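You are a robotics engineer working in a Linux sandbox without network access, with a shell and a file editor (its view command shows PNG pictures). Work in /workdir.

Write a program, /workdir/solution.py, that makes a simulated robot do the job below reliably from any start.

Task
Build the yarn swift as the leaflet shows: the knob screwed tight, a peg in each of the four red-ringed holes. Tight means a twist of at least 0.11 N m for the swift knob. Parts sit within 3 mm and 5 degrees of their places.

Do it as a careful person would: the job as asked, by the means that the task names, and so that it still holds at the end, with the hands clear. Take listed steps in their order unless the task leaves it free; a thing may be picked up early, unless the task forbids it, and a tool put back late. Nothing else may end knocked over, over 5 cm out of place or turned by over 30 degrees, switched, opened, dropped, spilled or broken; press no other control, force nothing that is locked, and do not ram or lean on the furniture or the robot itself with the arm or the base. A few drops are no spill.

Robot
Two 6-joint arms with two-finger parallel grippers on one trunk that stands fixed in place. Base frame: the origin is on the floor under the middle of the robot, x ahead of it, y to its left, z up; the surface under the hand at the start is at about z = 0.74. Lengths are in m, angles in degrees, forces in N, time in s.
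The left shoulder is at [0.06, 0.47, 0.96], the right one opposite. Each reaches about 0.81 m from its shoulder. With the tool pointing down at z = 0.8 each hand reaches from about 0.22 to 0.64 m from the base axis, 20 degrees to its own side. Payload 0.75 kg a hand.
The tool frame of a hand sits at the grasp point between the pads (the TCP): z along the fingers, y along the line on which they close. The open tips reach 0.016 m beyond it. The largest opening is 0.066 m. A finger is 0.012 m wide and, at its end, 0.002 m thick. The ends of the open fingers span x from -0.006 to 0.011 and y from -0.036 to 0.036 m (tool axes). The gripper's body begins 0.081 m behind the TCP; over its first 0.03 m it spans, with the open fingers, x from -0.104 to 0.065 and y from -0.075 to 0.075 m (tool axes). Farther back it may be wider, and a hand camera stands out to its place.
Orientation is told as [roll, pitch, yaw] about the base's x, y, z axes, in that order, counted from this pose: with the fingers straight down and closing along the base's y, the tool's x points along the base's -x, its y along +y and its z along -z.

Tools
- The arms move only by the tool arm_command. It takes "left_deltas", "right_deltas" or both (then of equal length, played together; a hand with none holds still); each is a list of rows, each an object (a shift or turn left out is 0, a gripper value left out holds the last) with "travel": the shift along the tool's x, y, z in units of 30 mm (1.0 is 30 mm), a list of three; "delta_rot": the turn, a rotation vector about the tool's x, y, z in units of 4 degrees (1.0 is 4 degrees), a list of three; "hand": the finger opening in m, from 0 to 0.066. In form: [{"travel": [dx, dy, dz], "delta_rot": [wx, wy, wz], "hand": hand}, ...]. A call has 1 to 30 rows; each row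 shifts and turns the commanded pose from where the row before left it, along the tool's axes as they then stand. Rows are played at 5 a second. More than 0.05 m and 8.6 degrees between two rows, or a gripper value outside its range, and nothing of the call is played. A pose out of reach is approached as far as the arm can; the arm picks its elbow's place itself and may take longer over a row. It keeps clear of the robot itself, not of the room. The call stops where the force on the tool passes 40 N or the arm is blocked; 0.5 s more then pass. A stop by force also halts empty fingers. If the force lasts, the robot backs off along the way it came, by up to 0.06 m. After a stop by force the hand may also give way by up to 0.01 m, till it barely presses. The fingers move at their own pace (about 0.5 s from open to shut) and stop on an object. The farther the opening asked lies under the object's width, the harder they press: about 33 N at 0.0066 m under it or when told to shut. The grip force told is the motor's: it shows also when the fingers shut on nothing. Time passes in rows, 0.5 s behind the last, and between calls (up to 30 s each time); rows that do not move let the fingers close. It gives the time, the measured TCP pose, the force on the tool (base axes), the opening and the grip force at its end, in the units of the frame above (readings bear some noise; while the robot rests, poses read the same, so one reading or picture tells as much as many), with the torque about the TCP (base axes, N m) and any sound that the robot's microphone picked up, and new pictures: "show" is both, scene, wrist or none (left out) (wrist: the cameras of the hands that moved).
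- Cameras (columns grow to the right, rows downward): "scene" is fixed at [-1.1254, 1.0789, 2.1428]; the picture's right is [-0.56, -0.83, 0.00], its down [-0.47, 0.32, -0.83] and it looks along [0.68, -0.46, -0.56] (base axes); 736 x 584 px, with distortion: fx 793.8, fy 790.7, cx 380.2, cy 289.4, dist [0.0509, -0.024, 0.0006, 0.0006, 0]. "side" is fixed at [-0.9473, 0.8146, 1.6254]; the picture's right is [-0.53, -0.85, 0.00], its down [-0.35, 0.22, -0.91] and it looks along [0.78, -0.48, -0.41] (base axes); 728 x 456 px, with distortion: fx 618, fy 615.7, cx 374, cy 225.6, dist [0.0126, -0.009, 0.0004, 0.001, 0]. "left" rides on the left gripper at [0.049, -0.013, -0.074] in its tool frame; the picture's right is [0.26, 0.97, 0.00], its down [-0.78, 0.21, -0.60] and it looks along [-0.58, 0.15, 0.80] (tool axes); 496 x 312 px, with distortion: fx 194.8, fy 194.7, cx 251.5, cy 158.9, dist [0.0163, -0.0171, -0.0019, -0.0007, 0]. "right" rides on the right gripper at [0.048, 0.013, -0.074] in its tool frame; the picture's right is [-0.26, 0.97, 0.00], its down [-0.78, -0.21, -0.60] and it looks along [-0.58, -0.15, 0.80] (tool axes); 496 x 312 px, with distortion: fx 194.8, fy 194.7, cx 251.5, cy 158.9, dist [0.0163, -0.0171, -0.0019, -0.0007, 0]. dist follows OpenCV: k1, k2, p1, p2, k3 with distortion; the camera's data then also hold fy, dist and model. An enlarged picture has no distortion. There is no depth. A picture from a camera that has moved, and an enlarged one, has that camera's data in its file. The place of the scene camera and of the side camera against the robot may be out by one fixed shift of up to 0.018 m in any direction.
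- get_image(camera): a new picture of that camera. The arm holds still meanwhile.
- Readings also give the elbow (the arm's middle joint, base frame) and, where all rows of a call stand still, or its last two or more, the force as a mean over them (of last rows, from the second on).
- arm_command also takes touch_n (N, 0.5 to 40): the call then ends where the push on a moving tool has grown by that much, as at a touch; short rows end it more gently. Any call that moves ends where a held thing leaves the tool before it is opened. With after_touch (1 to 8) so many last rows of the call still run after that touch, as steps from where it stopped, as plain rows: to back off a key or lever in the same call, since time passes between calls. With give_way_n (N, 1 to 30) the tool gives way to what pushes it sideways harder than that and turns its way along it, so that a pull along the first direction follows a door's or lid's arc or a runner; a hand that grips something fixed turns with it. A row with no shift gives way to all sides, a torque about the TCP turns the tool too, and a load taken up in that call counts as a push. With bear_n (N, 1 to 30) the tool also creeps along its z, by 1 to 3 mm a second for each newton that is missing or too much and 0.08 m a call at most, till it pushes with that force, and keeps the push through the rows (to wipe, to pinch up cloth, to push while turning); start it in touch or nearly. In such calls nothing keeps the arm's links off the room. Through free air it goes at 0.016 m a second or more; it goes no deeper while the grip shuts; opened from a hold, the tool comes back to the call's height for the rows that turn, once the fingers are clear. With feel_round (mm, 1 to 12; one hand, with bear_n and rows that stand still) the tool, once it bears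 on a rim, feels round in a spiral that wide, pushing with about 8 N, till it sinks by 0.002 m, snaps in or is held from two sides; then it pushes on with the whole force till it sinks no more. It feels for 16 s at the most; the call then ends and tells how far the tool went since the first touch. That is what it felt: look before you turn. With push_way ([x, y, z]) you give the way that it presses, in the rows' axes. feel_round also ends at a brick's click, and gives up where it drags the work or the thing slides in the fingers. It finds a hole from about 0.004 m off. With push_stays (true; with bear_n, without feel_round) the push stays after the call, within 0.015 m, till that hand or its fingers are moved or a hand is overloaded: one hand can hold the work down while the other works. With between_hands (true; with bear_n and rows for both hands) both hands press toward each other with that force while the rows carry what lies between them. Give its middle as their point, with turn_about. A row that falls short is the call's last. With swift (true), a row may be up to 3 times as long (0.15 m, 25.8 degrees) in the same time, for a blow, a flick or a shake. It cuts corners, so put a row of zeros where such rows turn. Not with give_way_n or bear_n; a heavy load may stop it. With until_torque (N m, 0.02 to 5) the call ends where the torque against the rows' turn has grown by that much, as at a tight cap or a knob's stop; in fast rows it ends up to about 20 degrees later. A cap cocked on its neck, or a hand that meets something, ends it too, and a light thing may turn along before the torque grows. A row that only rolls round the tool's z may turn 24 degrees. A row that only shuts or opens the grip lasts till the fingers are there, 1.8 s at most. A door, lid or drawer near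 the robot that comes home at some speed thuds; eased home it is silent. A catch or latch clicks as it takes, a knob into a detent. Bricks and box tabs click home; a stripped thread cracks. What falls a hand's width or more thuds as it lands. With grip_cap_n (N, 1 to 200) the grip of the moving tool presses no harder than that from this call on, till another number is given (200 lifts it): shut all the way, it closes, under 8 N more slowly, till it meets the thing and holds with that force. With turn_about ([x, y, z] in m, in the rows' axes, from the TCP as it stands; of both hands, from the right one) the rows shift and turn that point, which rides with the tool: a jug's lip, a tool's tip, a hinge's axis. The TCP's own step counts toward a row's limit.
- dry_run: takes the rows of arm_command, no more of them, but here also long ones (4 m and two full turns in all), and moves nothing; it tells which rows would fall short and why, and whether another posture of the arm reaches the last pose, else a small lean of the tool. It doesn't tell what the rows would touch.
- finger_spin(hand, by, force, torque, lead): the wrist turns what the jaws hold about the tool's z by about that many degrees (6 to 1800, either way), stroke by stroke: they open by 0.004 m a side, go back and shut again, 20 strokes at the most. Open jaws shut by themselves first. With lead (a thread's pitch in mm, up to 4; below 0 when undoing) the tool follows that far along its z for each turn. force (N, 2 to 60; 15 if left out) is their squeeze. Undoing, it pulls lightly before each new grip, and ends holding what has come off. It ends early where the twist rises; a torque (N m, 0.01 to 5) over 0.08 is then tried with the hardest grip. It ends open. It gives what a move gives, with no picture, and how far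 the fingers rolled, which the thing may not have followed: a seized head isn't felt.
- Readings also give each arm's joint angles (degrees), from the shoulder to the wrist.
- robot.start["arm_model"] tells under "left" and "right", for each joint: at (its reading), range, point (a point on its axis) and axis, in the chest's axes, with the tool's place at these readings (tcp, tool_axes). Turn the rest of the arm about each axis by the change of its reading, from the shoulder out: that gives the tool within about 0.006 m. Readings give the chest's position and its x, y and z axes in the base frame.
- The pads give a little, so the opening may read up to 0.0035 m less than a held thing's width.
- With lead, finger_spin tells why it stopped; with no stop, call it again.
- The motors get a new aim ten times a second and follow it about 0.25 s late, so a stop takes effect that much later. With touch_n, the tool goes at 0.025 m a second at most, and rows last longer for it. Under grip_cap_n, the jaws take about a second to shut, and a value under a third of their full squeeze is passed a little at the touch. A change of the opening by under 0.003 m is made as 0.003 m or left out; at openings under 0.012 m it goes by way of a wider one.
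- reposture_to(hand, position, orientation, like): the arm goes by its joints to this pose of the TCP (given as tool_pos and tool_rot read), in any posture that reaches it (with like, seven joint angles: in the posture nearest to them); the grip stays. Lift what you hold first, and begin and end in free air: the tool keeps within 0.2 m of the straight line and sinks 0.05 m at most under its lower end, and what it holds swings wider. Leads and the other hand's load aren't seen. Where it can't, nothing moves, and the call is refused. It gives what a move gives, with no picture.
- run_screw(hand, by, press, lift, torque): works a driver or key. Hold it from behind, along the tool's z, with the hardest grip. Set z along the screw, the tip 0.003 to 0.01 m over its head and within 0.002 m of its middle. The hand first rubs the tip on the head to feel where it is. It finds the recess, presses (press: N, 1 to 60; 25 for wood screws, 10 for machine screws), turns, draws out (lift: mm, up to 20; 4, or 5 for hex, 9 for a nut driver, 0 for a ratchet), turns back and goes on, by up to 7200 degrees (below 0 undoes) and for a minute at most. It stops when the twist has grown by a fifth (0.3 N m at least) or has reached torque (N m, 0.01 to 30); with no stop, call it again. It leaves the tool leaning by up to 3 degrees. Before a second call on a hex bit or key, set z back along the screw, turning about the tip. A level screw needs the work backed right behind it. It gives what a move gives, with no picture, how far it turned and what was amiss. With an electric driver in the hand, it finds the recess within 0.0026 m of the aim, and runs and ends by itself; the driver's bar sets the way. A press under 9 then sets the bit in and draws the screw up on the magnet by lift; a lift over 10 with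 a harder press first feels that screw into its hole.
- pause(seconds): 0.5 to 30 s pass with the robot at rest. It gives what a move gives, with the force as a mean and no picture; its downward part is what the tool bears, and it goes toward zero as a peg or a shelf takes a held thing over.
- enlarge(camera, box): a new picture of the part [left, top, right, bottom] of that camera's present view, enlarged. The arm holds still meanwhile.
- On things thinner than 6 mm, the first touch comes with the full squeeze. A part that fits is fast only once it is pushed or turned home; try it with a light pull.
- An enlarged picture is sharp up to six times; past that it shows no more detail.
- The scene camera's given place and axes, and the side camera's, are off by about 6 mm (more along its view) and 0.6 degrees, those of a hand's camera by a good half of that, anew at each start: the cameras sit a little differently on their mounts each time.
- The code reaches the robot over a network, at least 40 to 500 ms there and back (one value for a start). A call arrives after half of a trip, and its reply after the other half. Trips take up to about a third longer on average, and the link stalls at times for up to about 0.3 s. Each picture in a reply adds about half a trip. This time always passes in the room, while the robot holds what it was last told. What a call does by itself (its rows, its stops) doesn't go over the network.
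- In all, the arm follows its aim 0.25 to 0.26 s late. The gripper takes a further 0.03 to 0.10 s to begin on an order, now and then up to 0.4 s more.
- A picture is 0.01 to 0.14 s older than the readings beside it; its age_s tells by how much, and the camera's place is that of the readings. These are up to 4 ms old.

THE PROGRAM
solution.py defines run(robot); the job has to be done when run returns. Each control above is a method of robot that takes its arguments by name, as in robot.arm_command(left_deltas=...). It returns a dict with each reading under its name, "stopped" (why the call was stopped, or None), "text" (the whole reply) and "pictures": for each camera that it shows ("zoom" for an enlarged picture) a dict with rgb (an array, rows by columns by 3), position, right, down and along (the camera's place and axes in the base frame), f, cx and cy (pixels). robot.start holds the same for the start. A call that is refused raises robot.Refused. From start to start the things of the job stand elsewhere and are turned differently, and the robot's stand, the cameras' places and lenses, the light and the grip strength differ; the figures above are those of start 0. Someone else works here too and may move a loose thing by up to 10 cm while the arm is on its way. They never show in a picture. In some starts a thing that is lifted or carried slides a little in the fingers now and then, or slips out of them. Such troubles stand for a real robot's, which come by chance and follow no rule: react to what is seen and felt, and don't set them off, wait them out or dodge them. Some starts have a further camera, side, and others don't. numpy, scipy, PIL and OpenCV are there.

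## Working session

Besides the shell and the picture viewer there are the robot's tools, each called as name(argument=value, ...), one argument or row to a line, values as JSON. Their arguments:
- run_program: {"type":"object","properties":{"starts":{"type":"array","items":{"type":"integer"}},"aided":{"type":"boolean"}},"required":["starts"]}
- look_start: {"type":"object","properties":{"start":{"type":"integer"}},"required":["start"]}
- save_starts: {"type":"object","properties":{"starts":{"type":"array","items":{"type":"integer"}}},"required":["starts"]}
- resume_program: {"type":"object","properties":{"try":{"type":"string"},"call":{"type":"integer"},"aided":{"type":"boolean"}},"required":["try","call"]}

Start 0 reads:
t: 0.0
left_tool_pos: [0.282, 0.063, 1.0623]
left_tool_rot: [0.8, 0.4, -0.2]
left_force: [0.8, -0.3, 0.5]
left_wrist_torque: [0.01, -0.02, -0.05]
left_opening: 0.066
left_grip_force: 0.0
left_joint angles: [61.4, 22.6, 0.0, 58.1, 0.0, 100.1, 61.2]
left_elbow: [0.142, 0.3199, 1.2138]
right_tool_pos: [0.3143, -0.161, 1.0743]
right_tool_rot: [-0.7, 0.4, 0.2]
right_force: [0.3, 0.5, 0.2]
right_wrist_torque: [0.02, 0.02, -0.01]
right_opening: 0.066
right_grip_force: 0.1
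right_joint angles: [50.6, 8.7, 0.0, 76.2, -0.1, 95.9, 50.3]
right_elbow: [0.126, -0.3891, 1.2472]
chest position: [-0.0, 0.0, 0.9601]
chest axes: [[1.0, -0.0002, 0.0], [0.0002, 1.0, 0.0], [0.0, 0.0, 1.0]]
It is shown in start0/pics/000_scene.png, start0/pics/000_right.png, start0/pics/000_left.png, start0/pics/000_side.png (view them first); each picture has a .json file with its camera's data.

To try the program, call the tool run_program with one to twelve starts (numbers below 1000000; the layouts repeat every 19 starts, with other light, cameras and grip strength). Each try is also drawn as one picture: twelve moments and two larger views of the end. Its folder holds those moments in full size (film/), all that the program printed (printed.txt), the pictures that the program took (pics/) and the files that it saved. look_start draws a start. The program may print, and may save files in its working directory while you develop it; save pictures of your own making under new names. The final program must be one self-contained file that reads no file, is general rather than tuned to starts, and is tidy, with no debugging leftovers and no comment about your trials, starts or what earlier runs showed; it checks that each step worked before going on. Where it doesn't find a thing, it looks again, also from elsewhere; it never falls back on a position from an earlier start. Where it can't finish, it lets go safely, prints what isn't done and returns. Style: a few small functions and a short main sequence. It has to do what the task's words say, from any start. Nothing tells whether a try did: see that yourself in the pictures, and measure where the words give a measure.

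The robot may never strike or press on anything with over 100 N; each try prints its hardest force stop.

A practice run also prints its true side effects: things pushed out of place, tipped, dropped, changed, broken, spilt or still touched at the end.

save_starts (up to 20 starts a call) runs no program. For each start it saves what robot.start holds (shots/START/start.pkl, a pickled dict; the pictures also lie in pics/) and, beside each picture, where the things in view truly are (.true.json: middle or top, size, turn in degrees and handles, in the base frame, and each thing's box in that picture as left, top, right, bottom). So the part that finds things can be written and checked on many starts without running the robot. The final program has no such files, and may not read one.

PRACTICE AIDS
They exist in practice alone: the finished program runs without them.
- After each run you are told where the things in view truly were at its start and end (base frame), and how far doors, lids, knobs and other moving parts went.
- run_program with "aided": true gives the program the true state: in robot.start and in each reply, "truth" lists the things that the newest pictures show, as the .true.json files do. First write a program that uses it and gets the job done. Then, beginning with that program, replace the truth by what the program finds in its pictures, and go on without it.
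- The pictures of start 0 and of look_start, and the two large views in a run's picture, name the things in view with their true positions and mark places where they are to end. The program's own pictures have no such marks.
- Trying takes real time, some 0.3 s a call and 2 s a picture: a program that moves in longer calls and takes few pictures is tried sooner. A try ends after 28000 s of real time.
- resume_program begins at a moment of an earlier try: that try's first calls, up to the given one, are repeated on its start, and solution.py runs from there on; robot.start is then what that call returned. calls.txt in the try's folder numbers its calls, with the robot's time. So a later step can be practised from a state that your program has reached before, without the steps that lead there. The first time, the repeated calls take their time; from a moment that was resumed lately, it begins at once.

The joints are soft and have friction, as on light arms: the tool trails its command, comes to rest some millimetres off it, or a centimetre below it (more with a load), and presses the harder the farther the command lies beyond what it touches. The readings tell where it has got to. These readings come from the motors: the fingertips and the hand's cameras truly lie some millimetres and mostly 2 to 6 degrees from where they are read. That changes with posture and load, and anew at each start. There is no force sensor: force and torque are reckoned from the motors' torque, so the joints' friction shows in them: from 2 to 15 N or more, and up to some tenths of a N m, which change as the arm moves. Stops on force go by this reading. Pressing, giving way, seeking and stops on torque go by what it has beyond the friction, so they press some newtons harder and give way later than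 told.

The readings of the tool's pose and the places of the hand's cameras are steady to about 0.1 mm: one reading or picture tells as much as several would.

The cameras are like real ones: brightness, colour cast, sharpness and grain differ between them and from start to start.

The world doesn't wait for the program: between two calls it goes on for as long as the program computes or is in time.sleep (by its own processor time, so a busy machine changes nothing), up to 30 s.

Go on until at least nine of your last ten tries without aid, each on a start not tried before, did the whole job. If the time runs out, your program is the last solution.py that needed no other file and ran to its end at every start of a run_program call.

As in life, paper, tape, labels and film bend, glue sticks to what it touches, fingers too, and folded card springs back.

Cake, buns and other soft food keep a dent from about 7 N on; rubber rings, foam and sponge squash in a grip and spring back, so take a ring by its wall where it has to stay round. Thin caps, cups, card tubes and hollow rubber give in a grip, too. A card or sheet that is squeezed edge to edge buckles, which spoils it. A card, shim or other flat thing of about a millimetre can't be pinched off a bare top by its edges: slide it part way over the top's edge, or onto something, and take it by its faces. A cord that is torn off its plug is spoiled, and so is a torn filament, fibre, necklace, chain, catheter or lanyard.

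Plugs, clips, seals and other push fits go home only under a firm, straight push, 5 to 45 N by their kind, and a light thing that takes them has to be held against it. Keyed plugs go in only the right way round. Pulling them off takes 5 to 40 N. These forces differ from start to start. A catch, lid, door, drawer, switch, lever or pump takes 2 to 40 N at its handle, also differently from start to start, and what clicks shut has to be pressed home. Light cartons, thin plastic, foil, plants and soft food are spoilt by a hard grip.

```bash
cd /workdir; ls -laR . | head -50; cat start0/pics/*.json; nproc; free -g; python3 -c "import cv2, scipy, numpy; print(cv2.__version__, scipy.__version__, numpy.__version__)"; python3 --version; pip list 2>/dev/null
```

```text
.:
total 16
drwxr-xr-x  4 agent agent 4096 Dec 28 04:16 .
drwxr-xr-x 22 root  root  4096 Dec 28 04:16 ..
drwxr-xr-x  2 agent agent 4096 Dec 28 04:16 pics
drwxr-xr-x  3 agent agent 4096 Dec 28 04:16 start0

./pics:
total 8
drwxr-xr-x 2 agent agent 4096 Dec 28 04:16 .
drwxr-xr-x 4 agent agent 4096 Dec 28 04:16 ..

./start0:
total 12
drwxr-xr-x 3 agent agent 4096 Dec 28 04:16 .
drwxr-xr-x 4 agent agent 4096 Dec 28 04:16 ..
drwxr-xr-x 2 agent agent 4096 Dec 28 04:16 pics

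./start0/pics:
total 1388
drwxr-xr-x 2 agent agent   4096 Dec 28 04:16 .
drwxr-xr-x 3 agent agent   4096 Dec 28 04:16 ..
-rw-r--r-- 1 agent agent    277 Jan  1  1970 000_left.json
-rw-r--r-- 1 agent agent 238569 Jan  1  1970 000_left.png
-rw-r--r-- 1 agent agent    280 Jan  1  1970 000_right.json
-rw-r--r-- 1 agent agent 243852 Jan  1  1970 000_right.png
-rw-r--r-- 1 agent agent    276 Jan  1  1970 000_scene.json
-rw-r--r-- 1 agent agent 500117 Jan  1  1970 000_scene.png
-rw-r--r-- 1 agent agent    275 Jan  1  1970 000_side.json
-rw-r--r-- 1 agent agent 403432 Jan  1  1970 000_side.png
{"position": [0.2343, 0.0495, 1.1363], "right": [-0.2547, 0.9669, 0.0156], "down": [0.7795, 0.1957, 0.595], "along": [0.5723, 0.1637, -0.8036], "f": 194.8, "cx": 251.5, "cy": 158.9, "fy": 194.7, "dist": [0.0163, -0.0171, -0.0019, -0.0007, 0], "model": "radial", "age_s": 0.106}{"position": [0.2663, -0.1472, 1.1485], "right": [0.2509, 0.9679, -0.0125], "down": [0.7809, -0.1948, 0.5935], "along": [0.572, -0.1587, -0.8048], "f": 194.8, "cx": 251.5, "cy": 158.9, "fy": 194.7, "dist": [0.0163, -0.0171, -0.0019, -0.0007, 0], "model": "radial", "age_s": 0.115}{"position": [-1.1254, 1.0789, 2.1428], "right": [-0.5623, -0.827, 0.0], "down": [-0.4669, 0.3175, -0.8254], "along": [0.6825, -0.4641, -0.5646], "f": 793.8, "cx": 380.2, "cy": 289.4, "fy": 790.7, "dist": [0.0509, -0.024, 0.0006, 0.0006, 0], "model": "radial", "age_s": 0.093}{"position": [-0.9473, 0.8146, 1.6254], "right": [-0.5276, -0.8495, 0.0], "down": [-0.3477, 0.216, -0.9124], "along": [0.7751, -0.4814, -0.4093], "f": 618.0, "cx": 374.0, "cy": 225.6, "fy": 615.7, "dist": [0.0126, -0.009, 0.0004, 0.001, 0], "model": "radial", "age_s": 0.094}2
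               total        used        free      shared  buff/cache   available
Mem:               3           0           3           0           0           3
Swap:              0           0           0
4.12.0 1.16.1 2.3.5
Python 3.13.15
```

View /workdir/start0/pics/000_scene.png

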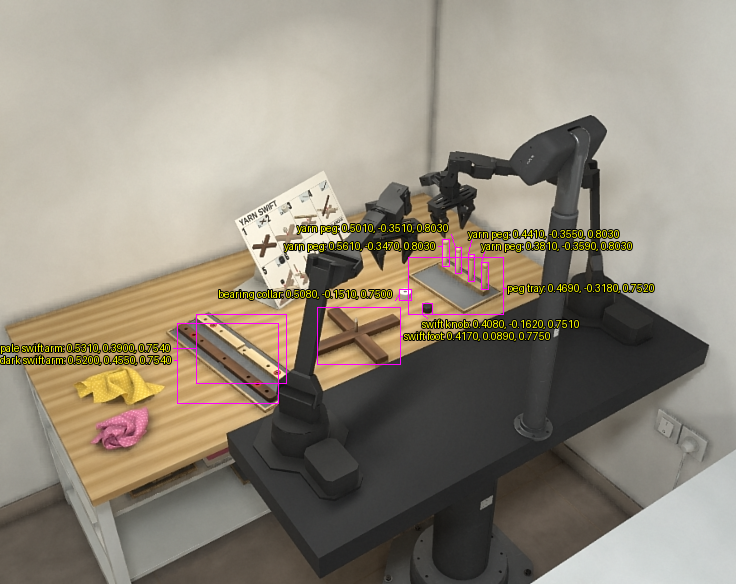

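View /workdir/start0/pics/000_side.png

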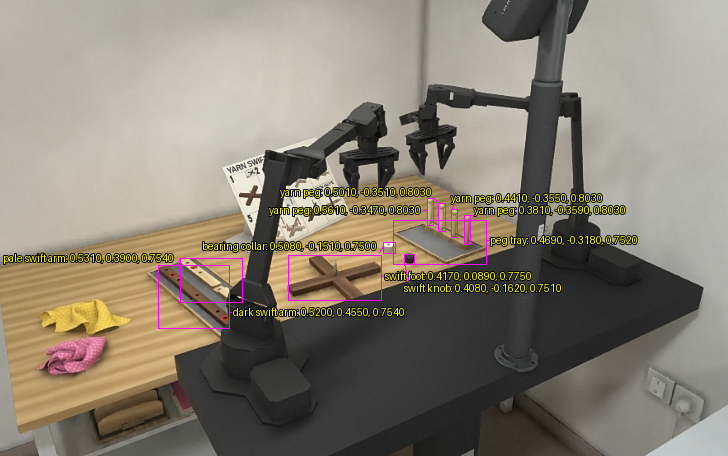

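View /workdir/start0/pics/000_left.png

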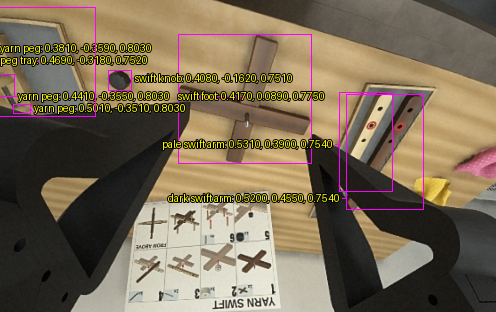

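View /workdir/start0/pics/000_right.png

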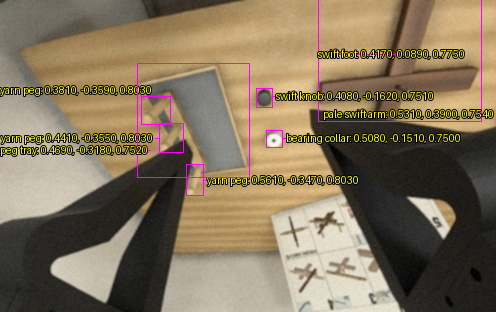

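save_starts(
  starts=[0,1,2,3,4,5,6,7,8,9,10,11,12,13,14,15,16,17,18],
)

```text
shots/0: start.pkl, pics/000_scene.true.json, pics/000_right.true.json, pics/000_left.true.json, pics/000_side.true.json
shots/1: start.pkl, pics/000_scene.true.json, pics/000_right.true.json, pics/000_left.true.json, pics/000_side.true.json
shots/2: start.pkl, pics/000_scene.true.json, pics/000_right.true.json, pics/000_left.true.json, pics/000_side.true.json
shots/3: start.pkl, pics/000_scene.true.json, pics/000_right.true.json, pics/000_left.true.json, pics/000_side.true.json
shots/4: start.pkl, pics/000_scene.true.json, pics/000_right.true.json, pics/000_left.true.json, pics/000_side.true.json
shots/5: start.pkl, pics/000_scene.true.json, pics/000_right.true.json, pics/000_left.true.json, pics/000_side.true.json
shots/6: start.pkl, pics/000_scene.true.json, pics/000_right.true.json, pics/000_left.true.json, pics/000_side.true.json
shots/7: start.pkl, pics/000_scene.true.json, pics/000_right.true.json, pics/000_left.true.json, pics/000_side.true.json
shots/8: start.pkl, pics/000_scene.true.json, pics/000_right.true.json, pics/000_left.true.json, pics/000_side.true.json
shots/9: start.pkl, pics/000_scene.true.json, pics/000_right.true.json, pics/000_left.true.json, pics/000_side.true.json
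shots/10: start.pkl, pics/000_scene.true.json, pics/000_right.true.json, pics/000_left.true.json, pics/000_side.true.json
shots/11: start.pkl, pics/000_scene.true.json, pics/000_right.true.json, pics/000_left.true.json, pics/000_side.true.json
shots/12: start.pkl, pics/000_scene.true.json, pics/000_right.true.json, pics/000_left.true.json, pics/000_side.true.json
shots/13: start.pkl, pics/000_scene.true.json, pics/000_right.true.json, pics/000_left.true.json, pics/000_side.true.json
shots/14: start.pkl, pics/000_scene.true.json, pics/000_right.true.json, pics/000_left.true.json, pics/000_side.true.json
shots/15: start.pkl, pics/000_scene.true.json, pics/000_right.true.json, pics/000_left.true.json, pics/000_side.true.json
shots/16: start.pkl, pics/000_scene.true.json, pics/000_right.true.json, pics/000_left.true.json, pics/000_side.true.json
shots/17: start.pkl, pics/000_scene.true.json, pics/000_right.true.json, pics/000_left.true.json, pics/000_side.true.json
shots/18: start.pkl, pics/000_scene.true.json, pics/000_right.true.json, pics/000_left.true.json, pics/000_side.true.json
```

```bash
cd /workdir; ls -R shots | head -40; cat shots/0/pics/000_scene.true.json; python3 -c "
import pickle
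s=pickle.load(open('shots/0/start.pkl','rb'))
for k,v in s.items():
    if k=='pictures':
        for c,p in v.items(): print(c,{a:(b.shape if a=='rgb' else b) for a,b in p.items()})
    else: print(k,repr(v))
"
```

```text
shots:
0
1
10
11
12
13
14
15
16
17
18
2
3
4
5
6
7
8
9

shots/0:
pics
start.pkl

shots/0/pics:
000_left.json
000_left.png
000_left.true.json
000_right.json
000_right.png
000_right.true.json
000_scene.json
000_scene.png
000_scene.true.json
000_side.json
000_side.png
000_side.true.json

shots/1:
{"time_s": 0.0, "things": [{"name": "swift foot", "centre": [0.417, 0.089, 0.775], "size": [0.28, 0.28, 0.07], "yaw": -92.0, "tilt": 0, "foot_top_z": [0.74, 0.81], "box": [317, 307, 400, 364]}, {"name": "bearing collar", "centre": [0.508, -0.151, 0.75], "size": [0.036, 0.034, 0.02], "yaw": -64.0, "tilt": 0, "foot_top_z": [0.74, 0.76], "box": [399, 289, 411, 300]}, {"name": "pale swift arm", "centre": [0.531, 0.39, 0.754], "size": [0.44, 0.028, 0.016], "yaw": 10.0, "tilt": 0, "foot_top_z": [0.746, 0.762], "box": [196, 314, 286, 383]}, {"name": "dark swift arm", "centre": [0.52, 0.455, 0.754], "size": [0.44, 0.028, 0.016], "yaw": 10.0, "tilt": 0, "foot_top_z": [0.746, 0.762], "box": [177, 323, 278, 403]}, {"name": "yarn peg", "centre": [0.381, -0.359, 0.803], "size": [0.016, 0.016, 0.106], "yaw": -86.0, "tilt": 0, "foot_top_z": [0.75, 0.856], "box": [481, 262, 488, 289]}, {"name": "yarn peg", "centre": [0.441, -0.355, 0.803], "size": [0.016, 0.016, 0.106], "yaw": -86.0, "tilt": 0, "foot_top_z": [0.75, 0.856], "box": [468, 254, 474, 281]}, {"name": "yarn peg", "centre": [0.501, -0.351, 0.803], "size": [0.016, 0.016, 0.106], "yaw": -86.0, "tilt": 0, "foot_top_z": [0.75, 0.856], "box": [455, 247, 461, 273]}, {"name": "yarn peg", "centre": [0.561, -0.347, 0.803], "size":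 [0.016, 0.016, 0.106], "yaw": -86.0, "tilt": 0, "foot_top_z": [0.75, 0.856], "box": [442, 239, 449, 266]}, {"name": "swift knob", "centre": [0.408, -0.162, 0.751], "size": [0.032, 0.032, 0.022], "yaw": 153.0, "tilt": 0, "foot_top_z": [0.74, 0.762], "box": [422, 303, 432, 314]}, {"name": "peg tray", "centre": [0.469, -0.318, 0.752], "size": [0.17, 0.26, 0.024], "yaw": -86.0, "tilt": 0, "foot_top_z": [0.74, 0.764], "box": [408, 257, 503, 314]}]}stopped None
text 't: 0.0\nleft_tool_pos: [0.282, 0.063, 1.0623]\nleft_tool_rot: [0.8, 0.4, -0.2]\nleft_force: [0.8, -0.3, 0.5]\nleft_wrist_torque: [0.01, -0.02, -0.05]\nleft_opening: 0.066\nleft_grip_force: 0.0\nleft_joint angles: [61.4, 22.6, 0.0, 58.1, 0.0, 100.1, 61.2]\nleft_elbow: [0.142, 0.3199, 1.2138]\nright_tool_pos: [0.3143, -0.161, 1.0743]\nright_tool_rot: [-0.7, 0.4, 0.2]\nright_force: [0.3, 0.5, 0.2]\nright_wrist_torque: [0.02, 0.02, -0.01]\nright_opening: 0.066\nright_grip_force: 0.1\nright_joint angles: [50.6, 8.7, 0.0, 76.2, -0.1, 95.9, 50.3]\nright_elbow: [0.126, -0.3891, 1.2472]\nchest position: [-0.0, 0.0, 0.9601]\nchest axes: [[1.0, -0.0002, 0.0], [0.0002, 1.0, 0.0], [0.0, 0.0, 1.0]]'
t 0.0
left_tool_pos [0.282, 0.063, 1.0623]
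left_tool_rot [0.8, 0.4, -0.2]
left_force [0.8, -0.3, 0.5]
left_wrist_torque [0.01, -0.02, -0.05]
left_opening 0.066
left_grip_force 0.0
left_joint angles [61.4, 22.6, 0.0, 58.1, 0.0, 100.1, 61.2]
left_elbow [0.142, 0.3199, 1.2138]
right_tool_pos [0.3143, -0.161, 1.0743]
right_tool_rot [-0.7, 0.4, 0.2]
right_force [0.3, 0.5, 0.2]
right_wrist_torque [0.02, 0.02, -0.01]
right_opening 0.066
right_grip_force 0.1
right_joint angles [50.6, 8.7, 0.0, 76.2, -0.1, 95.9, 50.3]
right_elbow [0.126, -0.3891, 1.2472]
chest position [-0.0, 0.0, 0.9601]
chest axes [[1.0, -0.0002, 0.0], [0.0002, 1.0, 0.0], [0.0, 0.0, 1.0]]
scene {'position': array([-1.1254,  1.0789,  2.1428]), 'right': array([-0.5623, -0.827 ,  0.    ]), 'down': array([-0.4669,  0.3175, -0.8254]), 'along': array([ 0.6825, -0.4641, -0.5646]), 'f': 793.8, 'cx': 380.2, 'cy': 289.4, 'fy': 790.7, 'dist': array([ 0.0509, -0.024 ,  0.0006,  0.0006,  0.    ]), 'model': 'radial', 'age_s': 0.093, 'rgb': (584, 736, 3)}
right {'position': array([ 0.2663, -0.1472,  1.1485]), 'right': array([ 0.2509,  0.9679, -0.0125]), 'down': array([ 0.7809, -0.1948,  0.5935]), 'along': array([ 0.572 , -0.1587, -0.8048]), 'f': 194.8, 'cx': 251.5, 'cy': 158.9, 'fy': 194.7, 'dist': array([ 0.0163, -0.0171, -0.0019, -0.0007,  0.    ]), 'model': 'radial', 'age_s': 0.115, 'rgb': (312, 496, 3)}
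left {'position': array([0.2343, 0.0495, 1.1363]), 'right': array([-0.2547,  0.9669,  0.0156]), 'down': array([0.7795, 0.1957, 0.595 ]), 'along': array([ 0.5723,  0.1637, -0.8036]), 'f': 194.8, 'cx': 251.5, 'cy': 158.9, 'fy': 194.7, 'dist': array([ 0.0163, -0.0171, -0.0019, -0.0007,  0.    ]), 'model': 'radial', 'age_s': 0.106, 'rgb': (312, 496, 3)}
side {'position': array([-0.9473,  0.8146,  1.6254]), 'right': array([-0.5276, -0.8495,  0.    ]), 'down': array([-0.3477,  0.216 , -0.9124]), 'along': array([ 0.7751, -0.4814, -0.4093]), 'f': 618.0, 'cx': 374.0, 'cy': 225.6, 'fy': 615.7, 'dist': array([ 0.0126, -0.009 ,  0.0004,  0.001 ,  0.    ]), 'model': 'radial', 'age_s': 0.094, 'rgb': (456, 728, 3)}
arm_model {'left': {'at': [61.41, 22.61, 0.0, 58.15, 0.0, 100.13, 61.21], 'range': [[-175.0, 175.0], [-104.0, 70.0], [0.0, 0.0], [2.0, 178.0], [-175.0, 175.0], [-105.0, 126.0], [-175.0, 175.0]], 'point': [[0.06, 0.47, -0.0481], [0.06, 0.47, 0.0], [0.06, 0.47, 0.0], [0.1415, 0.3204, 0.254], [0.2359, 0.1471, 0.2862], [0.2832, 0.0604, 0.3022], [0.2824, 0.0619, 0.1975]], 'axis': [[0.0, 0.0, -1.0], [0.8781, 0.4785, 0.0], [0.0, 0.0, 0.0], [0.8781, 0.4785, 0.0], [-0.4723, 0.8667, -0.1606], [0.8781, 0.4785, 0.0001], [0.0074, -0.0137, 0.9999]], 'slides': [False, False, False, False, False, False, False], 'tcp': [0.2818, 0.0632, 0.1025], 'tool_axes': [[-1.0, 0.0027, 0.0066], [0.0028, 0.9999, 0.0137], [-0.0066, 0.0137, -0.9999]]}, 'right': {'at': [50.6, 8.72, 0.0, 76.21, -0.08, 95.91, 50.31], 'range': [[-175.0, 175.0], [-104.0, 70.0], [0.0, 0.0], [2.0, 178.0], [-175.0, 175.0], [-105.0, 126.0], [-175.0, 175.0]], 'point': [[0.06, -0.47, -0.048], [0.06, -0.47, 0.0], [0.06, -0.47, 0.0], [0.1262, -0.3894, 0.2875], [0.2527, -0.2354, 0.3051], [0.3159, -0.1585, 0.314], [0.3151, -0.1597, 0.2092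]], 'axis': [[0.0, 0.0, 1.0], [-0.7727, 0.6348, 0.0], [0.0, 0.0, 0.0], [-0.7727, 0.6348, 0.0], [0.6323, 0.7697, 0.0883], [-0.7726, 0.6349, -0.0014], [-0.0083, -0.0122, -0.9999]], 'slides': [False, False, False, False, False, False, False], 'tcp': [0.3144, -0.1609, 0.1143], 'tool_axes': [[-1.0, -0.0041, 0.0075], [-0.0042, 0.9999, -0.0122], [-0.0075, -0.0122, -0.9999]]}}
```

```bash
cd /workdir; python3 -c "
import json,glob,pickle
for i in range(19):
    s=pickle.load(open(f'shots/{i}/start.pkl','rb'))
    print('---',i,list(s['pictures']), s['left_tool_pos'], s['right_tool_pos'], s['chest position'], s['pictures']['scene']['position'], s['pictures']['scene']['rgb'].shape, s['pictures']['left']['f'], s['pictures']['left']['rgb'].shape, s['arm_model']['left']['point'][1])
    th={}
    for f in sorted(glob.glob(f'shots/{i}/pics/*.true.json')):
        for t in json.load(open(f))['things']:
            th[(t['name'],tuple(t['centre']))]=t
    for k,t in th.items(): print('   ',t['name'],t['centre'],t['size'],t['yaw'],t['tilt'], {a:b for a,b in t.items() if a not in ('name','centre','size','yaw','tilt','box','foot_top_z')})
"
python3 -c "
import cv2,numpy as np
ims=[cv2.resize(cv2.imread(f'shots/{i}/pics/000_scene.png'),(490,390)) for i in range(19)]
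ims.append(ims[0]*0)
cv2.imwrite('pics/all_scene_a.png',np.vstack([np.hstack(ims[r*4:r*4+4]) for r in range(3)]))
cv2.imwrite('pics/all_scene_b.png',np.vstack([np.hstack(ims[r*4:r*4+4]) for r in range(3,5)]))
"
```

```text
--- 0 ['scene', 'right', 'left', 'side'] [0.282, 0.063, 1.0623] [0.3143, -0.161, 1.0743] [-0.0, 0.0, 0.9601] [-1.1254  1.0789  2.1428] (584, 736, 3) 194.8 (312, 496, 3) [0.06, 0.47, 0.0]
    swift foot [0.417, 0.089, 0.775] [0.28, 0.28, 0.07] -92.0 0 {}
    bearing collar [0.508, -0.151, 0.75] [0.036, 0.034, 0.02] -64.0 0 {}
    pale swift arm [0.531, 0.39, 0.754] [0.44, 0.028, 0.016] 10.0 0 {}
    dark swift arm [0.52, 0.455, 0.754] [0.44, 0.028, 0.016] 10.0 0 {}
    yarn peg [0.381, -0.359, 0.803] [0.016, 0.016, 0.106] -86.0 0 {}
    yarn peg [0.441, -0.355, 0.803] [0.016, 0.016, 0.106] -86.0 0 {}
    yarn peg [0.501, -0.351, 0.803] [0.016, 0.016, 0.106] -86.0 0 {}
    yarn peg [0.561, -0.347, 0.803] [0.016, 0.016, 0.106] -86.0 0 {}
    swift knob [0.408, -0.162, 0.751] [0.032, 0.032, 0.022] 153.0 0 {}
    peg tray [0.469, -0.318, 0.752] [0.17, 0.26, 0.024] -86.0 0 {}
--- 1 ['scene', 'right', 'left', 'side'] [0.3324, 0.1183, 0.989] [0.3025, -0.1822, 1.0792] [-0.0, -0.0, 0.9602] [0.1836 0.6582 1.6647] (584, 736, 3) 194.8 (312, 496, 3) [0.06, 0.47, 0.0]
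    swift foot [0.507, 0.117, 0.775] [0.28, 0.28, 0.07] -79.0 0 {}
    bearing collar [0.531, -0.304, 0.756] [0.036, 0.034, 0.02] -66.0 0 {}
    pale swift arm [0.551, 0.409, 0.754] [0.44, 0.028, 0.016] 6.0 0 {}
    dark swift arm [0.545, 0.475, 0.754] [0.44, 0.028, 0.016] 6.0 0 {}
    yarn peg [0.392, -0.366, 0.803] [0.016, 0.016, 0.106] -86.0 0 {}
    yarn peg [0.452, -0.361, 0.803] [0.016, 0.016, 0.106] -86.0 0 {}
    yarn peg [0.511, -0.357, 0.803] [0.016, 0.016, 0.106] -86.0 0 {}
    yarn peg [0.571, -0.353, 0.803] [0.016, 0.016, 0.106] -86.0 0 {}
    swift knob [0.529, -0.174, 0.751] [0.032, 0.032, 0.022] 52.0 0 {}
    peg tray [0.479, -0.324, 0.752] [0.17, 0.26, 0.024] -86.0 0 {}
--- 2 ['scene', 'right', 'left', 'side'] [0.3497, 0.0315, 0.9561] [0.4138, -0.4173, 1.0596] [-0.0001, -0.0, 0.96] [-0.1562  0.5633  1.8901] (584, 736, 3) 194.8 (312, 496, 3) [0.06, 0.47, 0.0]
    swift foot [0.507, 0.005, 0.775] [0.28, 0.28, 0.07] -70.0 0 {}
    bearing collar [0.513, -0.29, 0.75] [0.036, 0.034, 0.02] 127.0 0 {}
    pale swift arm [0.589, 0.271, 0.754] [0.44, 0.028, 0.016] -5.0 0 {}
    dark swift arm [0.595, 0.336, 0.754] [0.44, 0.028, 0.016] -5.0 0 {}
    yarn peg [0.437, -0.479, 0.803] [0.016, 0.016, 0.106] -82.0 0 {}
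    yarn peg [0.496, -0.47, 0.803] [0.016, 0.016, 0.106] -82.0 0 {}
    yarn peg [0.556, -0.461, 0.803] [0.016, 0.016, 0.106] -82.0 0 {}
    yarn peg [0.615, -0.453, 0.803] [0.016, 0.016, 0.106] -82.0 0 {}
    swift knob [0.446, -0.288, 0.751] [0.032, 0.032, 0.022] -78.0 0 {}
    peg tray [0.521, -0.431, 0.752] [0.17, 0.26, 0.024] -82.0 0 {}
    long tray [0.592, 0.303, 0.745] [0.15, 0.47, 0.011] -95.0 0 {}
--- 3 ['scene', 'right', 'left', 'side'] [0.2847, 0.0449, 1.0421] [0.4374, -0.3259, 1.0062] [-0.0, 0.0, 0.96] [0.683  0.5985 1.6791] (584, 736, 3) 194.8 (312, 496, 3) [0.06, 0.47, 0.0]
    swift foot [0.477, 0.052, 0.775] [0.28, 0.28, 0.07] 68.0 0 {}
    bearing collar [0.489, -0.165, 0.75] [0.036, 0.034, 0.02] 176.0 0 {}
    pale swift arm [0.533, 0.367, 0.754] [0.44, 0.028, 0.016] 1.0 0 {}
    dark swift arm [0.532, 0.433, 0.754] [0.44, 0.028, 0.016] 1.0 0 {}
    yarn peg [0.366, -0.358, 0.803] [0.016, 0.016, 0.106] -85.0 0 {}
    yarn peg [0.426, -0.353, 0.803] [0.016, 0.016, 0.106] -85.0 0 {}
    yarn peg [0.486, -0.348, 0.803] [0.016, 0.016, 0.106] -85.0 0 {}
    yarn peg [0.546, -0.343, 0.803] [0.016, 0.016, 0.106] -85.0 0 {}
    swift knob [0.463, -0.288, 0.757] [0.032, 0.032, 0.022] -100.0 0 {}
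    peg tray [0.453, -0.316, 0.752] [0.17, 0.26, 0.024] -85.0 0 {}
--- 4 ['scene', 'right', 'left', 'side'] [0.2703, 0.1017, 1.0595] [0.3785, -0.1737, 0.9917] [0.0002, 0.0, 0.9599] [0.1455 0.7404 1.4947] (584, 736, 3) 194.8 (312, 496, 3) [0.06, 0.47, 0.0]
    swift foot [0.53, 0.079, 0.775] [0.28, 0.28, 0.07] 148.0 0 {}
    bearing collar [0.58, -0.159, 0.75] [0.036, 0.034, 0.02] 157.0 0 {}
    pale swift arm [0.595, 0.382, 0.754] [0.44, 0.028, 0.016] -1.0 0 {}
    dark swift arm [0.596, 0.448, 0.754] [0.44, 0.028, 0.016] -1.0 0 {}
    yarn peg [0.425, -0.327, 0.803] [0.016, 0.016, 0.106] -91.0 0 {}
    yarn peg [0.485, -0.329, 0.803] [0.016, 0.016, 0.106] -91.0 0 {}
    yarn peg [0.545, -0.33, 0.803] [0.016, 0.016, 0.106] -91.0 0 {}
    yarn peg [0.605, -0.331, 0.803] [0.016, 0.016, 0.106] -91.0 0 {}
    swift knob [0.559, -0.239, 0.757] [0.032, 0.032, 0.022] 164.0 0 {}
    peg tray [0.516, -0.294, 0.752] [0.17, 0.26, 0.024] -91.0 0 {}
--- 5 ['scene', 'right', 'left', 'side'] [0.3427, 0.0818, 0.9887] [0.3392, -0.2444, 1.075] [0.0001, -0.0001, 0.9601] [0.2141 0.8837 1.8592] (584, 736, 3) 194.8 (312, 496, 3) [0.06, 0.47, 0.0]
    swift foot [0.555, 0.07, 0.775] [0.28, 0.28, 0.07] 28.0 0 {}
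    bearing collar [0.571, -0.178, 0.75] [0.036, 0.034, 0.02] 149.0 0 {}
    pale swift arm [0.598, 0.345, 0.754] [0.44, 0.028, 0.016] 0.0 0 {}
    dark swift arm [0.598, 0.411, 0.754] [0.44, 0.028, 0.016] 0.0 0 {}
    yarn peg [0.421, -0.393, 0.803] [0.016, 0.016, 0.106] -82.0 0 {}
    yarn peg [0.48, -0.385, 0.803] [0.016, 0.016, 0.106] -82.0 0 {}
    yarn peg [0.54, -0.377, 0.803] [0.016, 0.016, 0.106] -82.0 0 {}
    yarn peg [0.599, -0.369, 0.803] [0.016, 0.016, 0.106] -82.0 0 {}
    swift knob [0.479, -0.176, 0.751] [0.032, 0.032, 0.022] 71.0 0 {}
    peg tray [0.505, -0.346, 0.752] [0.17, 0.26, 0.024] -82.0 0 {}
--- 6 ['scene', 'right', 'left', 'side'] [0.3426, 0.0826, 1.0301] [0.388, -0.2247, 1.0107] [0.0, -0.0002, 0.9601] [ 0.0522 -0.4789  1.5892] (584, 736, 3) 194.8 (312, 496, 3) [0.06, 0.47, 0.0]
    swift foot [0.515, 0.048, 0.775] [0.28, 0.28, 0.07] -54.0 0 {}
    bearing collar [0.515, -0.204, 0.75] [0.036, 0.034, 0.02] 86.0 0 {}
    pale swift arm [0.582, 0.36, 0.754] [0.44, 0.028, 0.016] -6.0 0 {}
    dark swift arm [0.588, 0.426, 0.754] [0.44, 0.028, 0.016] -6.0 0 {}
    yarn peg [0.441, -0.391, 0.803] [0.016, 0.016, 0.106] -84.0 0 {}
    yarn peg [0.5, -0.385, 0.803] [0.016, 0.016, 0.106] -84.0 0 {}
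    yarn peg [0.56, -0.378, 0.803] [0.016, 0.016, 0.106] -84.0 0 {}
    yarn peg [0.62, -0.371, 0.803] [0.016, 0.016, 0.106] -84.0 0 {}
    swift knob [0.484, -0.289, 0.757] [0.032, 0.032, 0.022] 35.0 0 {}
    peg tray [0.526, -0.346, 0.752] [0.17, 0.26, 0.024] -84.0 0 {}
--- 7 ['scene', 'right', 'left', 'side'] [0.3355, 0.1088, 0.985] [0.3591, -0.2119, 0.9866] [-0.0001, 0.0001, 0.96] [-0.1271  0.5263  1.6271] (584, 736, 3) 194.8 (312, 496, 3) [0.06, 0.47, 0.0]
    swift foot [0.349, 0.111, 0.775] [0.28, 0.28, 0.07] -53.0 0 {}
    bearing collar [0.394, -0.277, 0.756] [0.036, 0.034, 0.02] -44.0 0 {}
    pale swift arm [0.429, 0.39, 0.754] [0.44, 0.028, 0.016] 3.0 0 {}
    dark swift arm [0.425, 0.456, 0.754] [0.44, 0.028, 0.016] 3.0 0 {}
    yarn peg [0.289, -0.381, 0.803] [0.016, 0.016, 0.106] -84.0 0 {}
    yarn peg [0.349, -0.374, 0.803] [0.016, 0.016, 0.106] -84.0 0 {}
    yarn peg [0.409, -0.368, 0.803] [0.016, 0.016, 0.106] -84.0 0 {}
    yarn peg [0.468, -0.361, 0.803] [0.016, 0.016, 0.106] -84.0 0 {}
    swift knob [0.321, -0.16, 0.751] [0.032, 0.032, 0.022] 101.0 0 {}
    peg tray [0.375, -0.336, 0.752] [0.17, 0.26, 0.024] -84.0 0 {}
    long tray [0.427, 0.423, 0.745] [0.15, 0.47, 0.011] -87.0 0 {}
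    leaflet [0.756, 0.102, 0.873] [0.42, 0.193, 0.265] -86.0 0 {}
--- 8 ['scene', 'right', 'left', 'side'] [0.3515, -0.0028, 0.9557] [0.3647, -0.3892, 1.0211] [0.0, -0.0001, 0.96] [0.5331 0.7009 1.4792] (584, 736, 3) 194.8 (312, 496, 3) [0.06, 0.47, 0.0]
    swift foot [0.383, 0.044, 0.775] [0.28, 0.28, 0.07] -79.0 0 {}
    bearing collar [0.432, -0.414, 0.756] [0.036, 0.034, 0.02] -145.0 0 {}
    pale swift arm [0.495, 0.274, 0.754] [0.44, 0.028, 0.016] 0.0 0 {}
    dark swift arm [0.495, 0.34, 0.754] [0.44, 0.028, 0.016] 0.0 0 {}
    yarn peg [0.339, -0.483, 0.803] [0.016, 0.016, 0.106] -84.0 0 {}
    yarn peg [0.399, -0.477, 0.803] [0.016, 0.016, 0.106] -84.0 0 {}
    yarn peg [0.458, -0.472, 0.803] [0.016, 0.016, 0.106] -84.0 0 {}
    yarn peg [0.518, -0.466, 0.803] [0.016, 0.016, 0.106] -84.0 0 {}
    swift knob [0.475, -0.304, 0.751] [0.032, 0.032, 0.022] -76.0 0 {}
    peg tray [0.425, -0.44, 0.752] [0.17, 0.26, 0.024] -84.0 0 {}
    long tray [0.495, 0.307, 0.745] [0.15, 0.47, 0.011] -90.0 0 {}
--- 9 ['scene', 'right', 'left', 'side'] [0.3441, 0.0757, 0.9876] [0.3627, -0.2843, 0.9812] [0.0, -0.0001, 0.9601] [ 0.1988 -0.5502  1.7113] (584, 736, 3) 194.8 (312, 496, 3) [0.06, 0.47, 0.0]
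    swift foot [0.532, -0.033, 0.775] [0.28, 0.28, 0.07] -83.0 0 {}
    bearing collar [0.476, -0.287, 0.75] [0.036, 0.034, 0.02] 37.0 0 {}
    pale swift arm [0.582, 0.282, 0.754] [0.44, 0.028, 0.016] 10.0 0 {}
    dark swift arm [0.57, 0.347, 0.754] [0.44, 0.028, 0.016] 10.0 0 {}
    yarn peg [0.414, -0.436, 0.803] [0.016, 0.016, 0.106] -88.0 0 {}
    yarn peg [0.474, -0.434, 0.803] [0.016, 0.016, 0.106] -88.0 0 {}
    yarn peg [0.534, -0.432, 0.803] [0.016, 0.016, 0.106] -88.0 0 {}
    yarn peg [0.594, -0.43, 0.803] [0.016, 0.016, 0.106] -88.0 0 {}
    swift knob [0.572, -0.262, 0.751] [0.032, 0.032, 0.022] 175.0 0 {}
    peg tray [0.503, -0.398, 0.752] [0.17, 0.26, 0.024] -88.0 0 {}
    long tray [0.576, 0.315, 0.745] [0.15, 0.47, 0.011] -80.0 0 {}
--- 10 ['scene', 'right', 'left', 'side'] [0.3367, 0.105, 1.0305] [0.4175, -0.2994, 1.0287] [-0.0, 0.0001, 0.96] [-0.0583 -0.3265  1.6625] (584, 736, 3) 194.8 (312, 496, 3) [0.06, 0.47, 0.0]
    swift foot [0.383, 0.112, 0.775] [0.28, 0.28, 0.07] 100.0 0 {}
    bearing collar [0.331, -0.275, 0.756] [0.036, 0.034, 0.02] 14.0 0 {}
    pale swift arm [0.434, 0.374, 0.754] [0.44, 0.028, 0.016] -8.0 0 {}
    dark swift arm [0.443, 0.439, 0.754] [0.44, 0.028, 0.016] -8.0 0 {}
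    yarn peg [0.274, -0.366, 0.803] [0.016, 0.016, 0.106] -96.0 0 {}
    yarn peg [0.334, -0.371, 0.803] [0.016, 0.016, 0.106] -96.0 0 {}
    yarn peg [0.394, -0.377, 0.803] [0.016, 0.016, 0.106] -96.0 0 {}
    yarn peg [0.454, -0.383, 0.803] [0.016, 0.016, 0.106] -96.0 0 {}
    swift knob [0.341, -0.184, 0.751] [0.032, 0.032, 0.022] 42.0 0 {}
    peg tray [0.367, -0.34, 0.752] [0.17, 0.26, 0.024] -96.0 0 {}
    long tray [0.438, 0.406, 0.745] [0.15, 0.47, 0.011] -98.0 0 {}
--- 11 ['scene', 'right', 'left', 'side'] [0.2801, 0.0711, 1.0463] [0.3575, -0.216, 1.0633] [0.0, 0.0001, 0.96] [-0.3507  0.6731  2.291 ] (584, 736, 3) 194.8 (312, 496, 3) [0.06, 0.47, 0.0]
    swift foot [0.439, 0.066, 0.775] [0.28, 0.28, 0.07] 76.0 0 {}
    bearing collar [0.335, -0.347, 0.756] [0.036, 0.034, 0.02] -47.0 0 {}
    pale swift arm [0.48, 0.311, 0.754] [0.44, 0.028, 0.016] 1.0 0 {}
    dark swift arm [0.478, 0.377, 0.754] [0.44, 0.028, 0.016] 1.0 0 {}
    yarn peg [0.316, -0.403, 0.803] [0.016, 0.016, 0.106] -99.0 0 {}
    yarn peg [0.375, -0.413, 0.803] [0.016, 0.016, 0.106] -99.0 0 {}
    yarn peg [0.434, -0.423, 0.803] [0.016, 0.016, 0.106] -99.0 0 {}
    yarn peg [0.494, -0.433, 0.803] [0.016, 0.016, 0.106] -99.0 0 {}
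    swift knob [0.324, -0.211, 0.751] [0.032, 0.032, 0.022] 174.0 0 {}
    peg tray [0.411, -0.383, 0.752] [0.17, 0.26, 0.024] -99.0 0 {}
--- 12 ['scene', 'right', 'left', 'side'] [0.3515, 0.0001, 0.9559] [0.3353, -0.3034, 0.9853] [-0.0001, -0.0002, 0.96] [-0.2705 -0.4311  1.4057] (584, 736, 3) 194.8 (312, 496, 3) [0.06, 0.47, 0.0]
    swift foot [0.424, -0.012, 0.775] [0.28, 0.28, 0.07] -54.0 0 {}
    bearing collar [0.415, -0.248, 0.75] [0.036, 0.034, 0.02] -120.0 0 {}
    pale swift arm [0.484, 0.352, 0.754] [0.44, 0.028, 0.016] 6.0 0 {}
    dark swift arm [0.478, 0.418, 0.754] [0.44, 0.028, 0.016] 6.0 0 {}
    yarn peg [0.32, -0.425, 0.803] [0.016, 0.016, 0.106] -94.0 0 {}
    yarn peg [0.379, -0.429, 0.803] [0.016, 0.016, 0.106] -94.0 0 {}
    yarn peg [0.439, -0.433, 0.803] [0.016, 0.016, 0.106] -94.0 0 {}
    yarn peg [0.499, -0.437, 0.803] [0.016, 0.016, 0.106] -94.0 0 {}
    swift knob [0.325, -0.346, 0.757] [0.032, 0.032, 0.022] -66.0 0 {}
    peg tray [0.412, -0.396, 0.752] [0.17, 0.26, 0.024] -94.0 0 {}
--- 13 ['scene', 'right', 'left', 'side'] [0.35, 0.0362, 1.0074] [0.376, -0.2836, 1.0672] [-0.0001, 0.0002, 0.9601] [0.75   0.7135 1.4334] (584, 736, 3) 194.8 (312, 496, 3) [0.06, 0.47, 0.0]
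    swift foot [0.387, 0.078, 0.775] [0.28, 0.28, 0.07] 104.0 0 {}
    bearing collar [0.29, -0.231, 0.75] [0.036, 0.034, 0.02] 61.0 0 {}
    pale swift arm [0.445, 0.336, 0.754] [0.44, 0.028, 0.016] 4.0 0 {}
    dark swift arm [0.441, 0.402, 0.754] [0.44, 0.028, 0.016] 4.0 0 {}
    yarn peg [0.287, -0.44, 0.803] [0.016, 0.016, 0.106] -84.0 0 {}
    yarn peg [0.347, -0.433, 0.803] [0.016, 0.016, 0.106] -84.0 0 {}
    yarn peg [0.406, -0.427, 0.803] [0.016, 0.016, 0.106] -84.0 0 {}
    yarn peg [0.466, -0.421, 0.803] [0.016, 0.016, 0.106] -84.0 0 {}
    swift knob [0.39, -0.223, 0.751] [0.032, 0.032, 0.022] 71.0 0 {}
    peg tray [0.373, -0.395, 0.752] [0.17, 0.26, 0.024] -84.0 0 {}
    long tray [0.443, 0.369, 0.745] [0.15, 0.47, 0.011] -86.0 0 {}
--- 14 ['scene', 'right', 'left', 'side'] [0.3355, 0.1082, 1.0025] [0.3668, -0.2668, 0.9856] [-0.0001, -0.0, 0.9601] [0.5124 0.7532 1.6109] (584, 736, 3) 194.8 (312, 496, 3) [0.06, 0.47, 0.0]
    swift foot [0.501, 0.08, 0.775] [0.28, 0.28, 0.07] 167.0 0 {}
    bearing collar [0.451, -0.319, 0.756] [0.036, 0.034, 0.02] 63.0 0 {}
    pale swift arm [0.57, 0.406, 0.754] [0.44, 0.028, 0.016] -12.0 0 {}
    dark swift arm [0.583, 0.47, 0.754] [0.44, 0.028, 0.016] -12.0 0 {}
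    yarn peg [0.436, -0.396, 0.803] [0.016, 0.016, 0.106] -86.0 0 {}
    yarn peg [0.496, -0.392, 0.803] [0.016, 0.016, 0.106] -86.0 0 {}
    yarn peg [0.556, -0.388, 0.803] [0.016, 0.016, 0.106] -86.0 0 {}
    yarn peg [0.615, -0.384, 0.803] [0.016, 0.016, 0.106] -86.0 0 {}
    swift knob [0.515, -0.333, 0.757] [0.032, 0.032, 0.022] -149.0 0 {}
    peg tray [0.523, -0.355, 0.752] [0.17, 0.26, 0.024] -86.0 0 {}
--- 15 ['scene', 'right', 'left', 'side'] [0.3501, 0.0265, 0.9563] [0.3296, -0.2569, 1.0699] [-0.0, 0.0001, 0.9602] [0.7299 0.724  1.4952] (584, 736, 3) 194.8 (312, 496, 3) [0.06, 0.47, 0.0]
    swift foot [0.521, 0.031, 0.775] [0.28, 0.28, 0.07] 170.0 0 {}
    bearing collar [0.394, -0.243, 0.75] [0.036, 0.034, 0.02] 74.0 0 {}
    pale swift arm [0.521, 0.35, 0.754] [0.44, 0.028, 0.016] -3.0 0 {}
    dark swift arm [0.524, 0.416, 0.754] [0.44, 0.028, 0.016] -3.0 0 {}
    yarn peg [0.372, -0.432, 0.803] [0.016, 0.016, 0.106] -90.0 0 {}
    yarn peg [0.432, -0.431, 0.803] [0.016, 0.016, 0.106] -90.0 0 {}
    yarn peg [0.492, -0.431, 0.803] [0.016, 0.016, 0.106] -90.0 0 {}
    yarn peg [0.552, -0.431, 0.803] [0.016, 0.016, 0.106] -90.0 0 {}
    swift knob [0.452, -0.251, 0.751] [0.032, 0.032, 0.022] 66.0 0 {}
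    peg tray [0.461, -0.396, 0.752] [0.17, 0.26, 0.024] -90.0 0 {}
    long tray [0.522, 0.383, 0.745] [0.15, 0.47, 0.011] -93.0 0 {}
--- 16 ['scene', 'right', 'left', 'side'] [0.2864, 0.0333, 1.0504] [0.3931, -0.2896, 1.0754] [-0.0001, -0.0, 0.96] [-0.2963  0.8718  2.1818] (584, 736, 3) 194.8 (312, 496, 3) [0.06, 0.47, 0.0]
    swift foot [0.49, 0.005, 0.775] [0.28, 0.28, 0.07] 92.0 0 {}
    bearing collar [0.481, -0.321, 0.756] [0.036, 0.034, 0.02] 113.0 0 {}
    pale swift arm [0.55, 0.309, 0.754] [0.44, 0.028, 0.016] 5.0 0 {}
    dark swift arm [0.544, 0.374, 0.754] [0.44, 0.028, 0.016] 5.0 0 {}
    yarn peg [0.395, -0.412, 0.803] [0.016, 0.016, 0.106] -93.0 0 {}
    yarn peg [0.455, -0.415, 0.803] [0.016, 0.016, 0.106] -93.0 0 {}
    yarn peg [0.515, -0.418, 0.803] [0.016, 0.016, 0.106] -93.0 0 {}
    yarn peg [0.575, -0.42, 0.803] [0.016, 0.016, 0.106] -93.0 0 {}
    swift knob [0.368, -0.222, 0.751] [0.032, 0.032, 0.022] -80.0 0 {}
    peg tray [0.486, -0.381, 0.752] [0.17, 0.26, 0.024] -93.0 0 {}
--- 17 ['scene', 'right', 'left', 'side'] [0.3502, 0.0333, 0.9562] [0.4206, -0.3344, 1.078] [-0.0001, -0.0001, 0.96] [-0.0366 -0.2534  1.6857] (584, 736, 3) 194.8 (312, 496, 3) [0.06, 0.47, 0.0]
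    swift foot [0.467, -0.003, 0.775] [0.28, 0.28, 0.07] 86.0 0 {}
    bearing collar [0.446, -0.324, 0.756] [0.036, 0.034, 0.02] 29.0 0 {}
    pale swift arm [0.497, 0.376, 0.754] [0.44, 0.028, 0.016] 10.0 0 {}
    dark swift arm [0.486, 0.441, 0.754] [0.44, 0.028, 0.016] 10.0 0 {}
    yarn peg [0.33, -0.389, 0.803] [0.016, 0.016, 0.106] -81.0 0 {}
    yarn peg [0.389, -0.379, 0.803] [0.016, 0.016, 0.106] -81.0 0 {}
    yarn peg [0.449, -0.369, 0.803] [0.016, 0.016, 0.106] -81.0 0 {}
    yarn peg [0.508, -0.359, 0.803] [0.016, 0.016, 0.106] -81.0 0 {}
    swift knob [0.303, -0.317, 0.757] [0.032, 0.032, 0.022] 26.0 0 {}
    peg tray [0.413, -0.339, 0.752] [0.17, 0.26, 0.024] -81.0 0 {}
--- 18 ['scene', 'right', 'left', 'side'] [0.3386, 0.0984, 0.9874] [0.3845, -0.2239, 1.0025] [-0.0, 0.0001, 0.96] [-0.2496  0.927   2.2724] (584, 736, 3) 194.8 (312, 496, 3) [0.06, 0.47, 0.0]
    swift foot [0.41, 0.1, 0.775] [0.28, 0.28, 0.07] 33.0 0 {}
    bearing collar [0.408, -0.169, 0.75] [0.036, 0.034, 0.02] -8.0 0 {}
    pale swift arm [0.431, 0.375, 0.754] [0.44, 0.028, 0.016] 2.0 0 {}
    dark swift arm [0.429, 0.441, 0.754] [0.44, 0.028, 0.016] 2.0 0 {}
    yarn peg [0.276, -0.372, 0.803] [0.016, 0.016, 0.106] -83.0 0 {}
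    yarn peg [0.335, -0.364, 0.803] [0.016, 0.016, 0.106] -83.0 0 {}
    yarn peg [0.395, -0.356, 0.803] [0.016, 0.016, 0.106] -83.0 0 {}
    yarn peg [0.454, -0.348, 0.803] [0.016, 0.016, 0.106] -83.0 0 {}
    swift knob [0.338, -0.283, 0.757] [0.032, 0.032, 0.022] 125.0 0 {}
    peg tray [0.36, -0.325, 0.752] [0.17, 0.26, 0.024] -83.0 0 {}
    long tray [0.43, 0.408, 0.745] [0.15, 0.47, 0.011] -88.0 0 {}
    leaflet [0.748, -0.005, 0.873] [0.42, 0.193, 0.265] -85.0 0 {}
```

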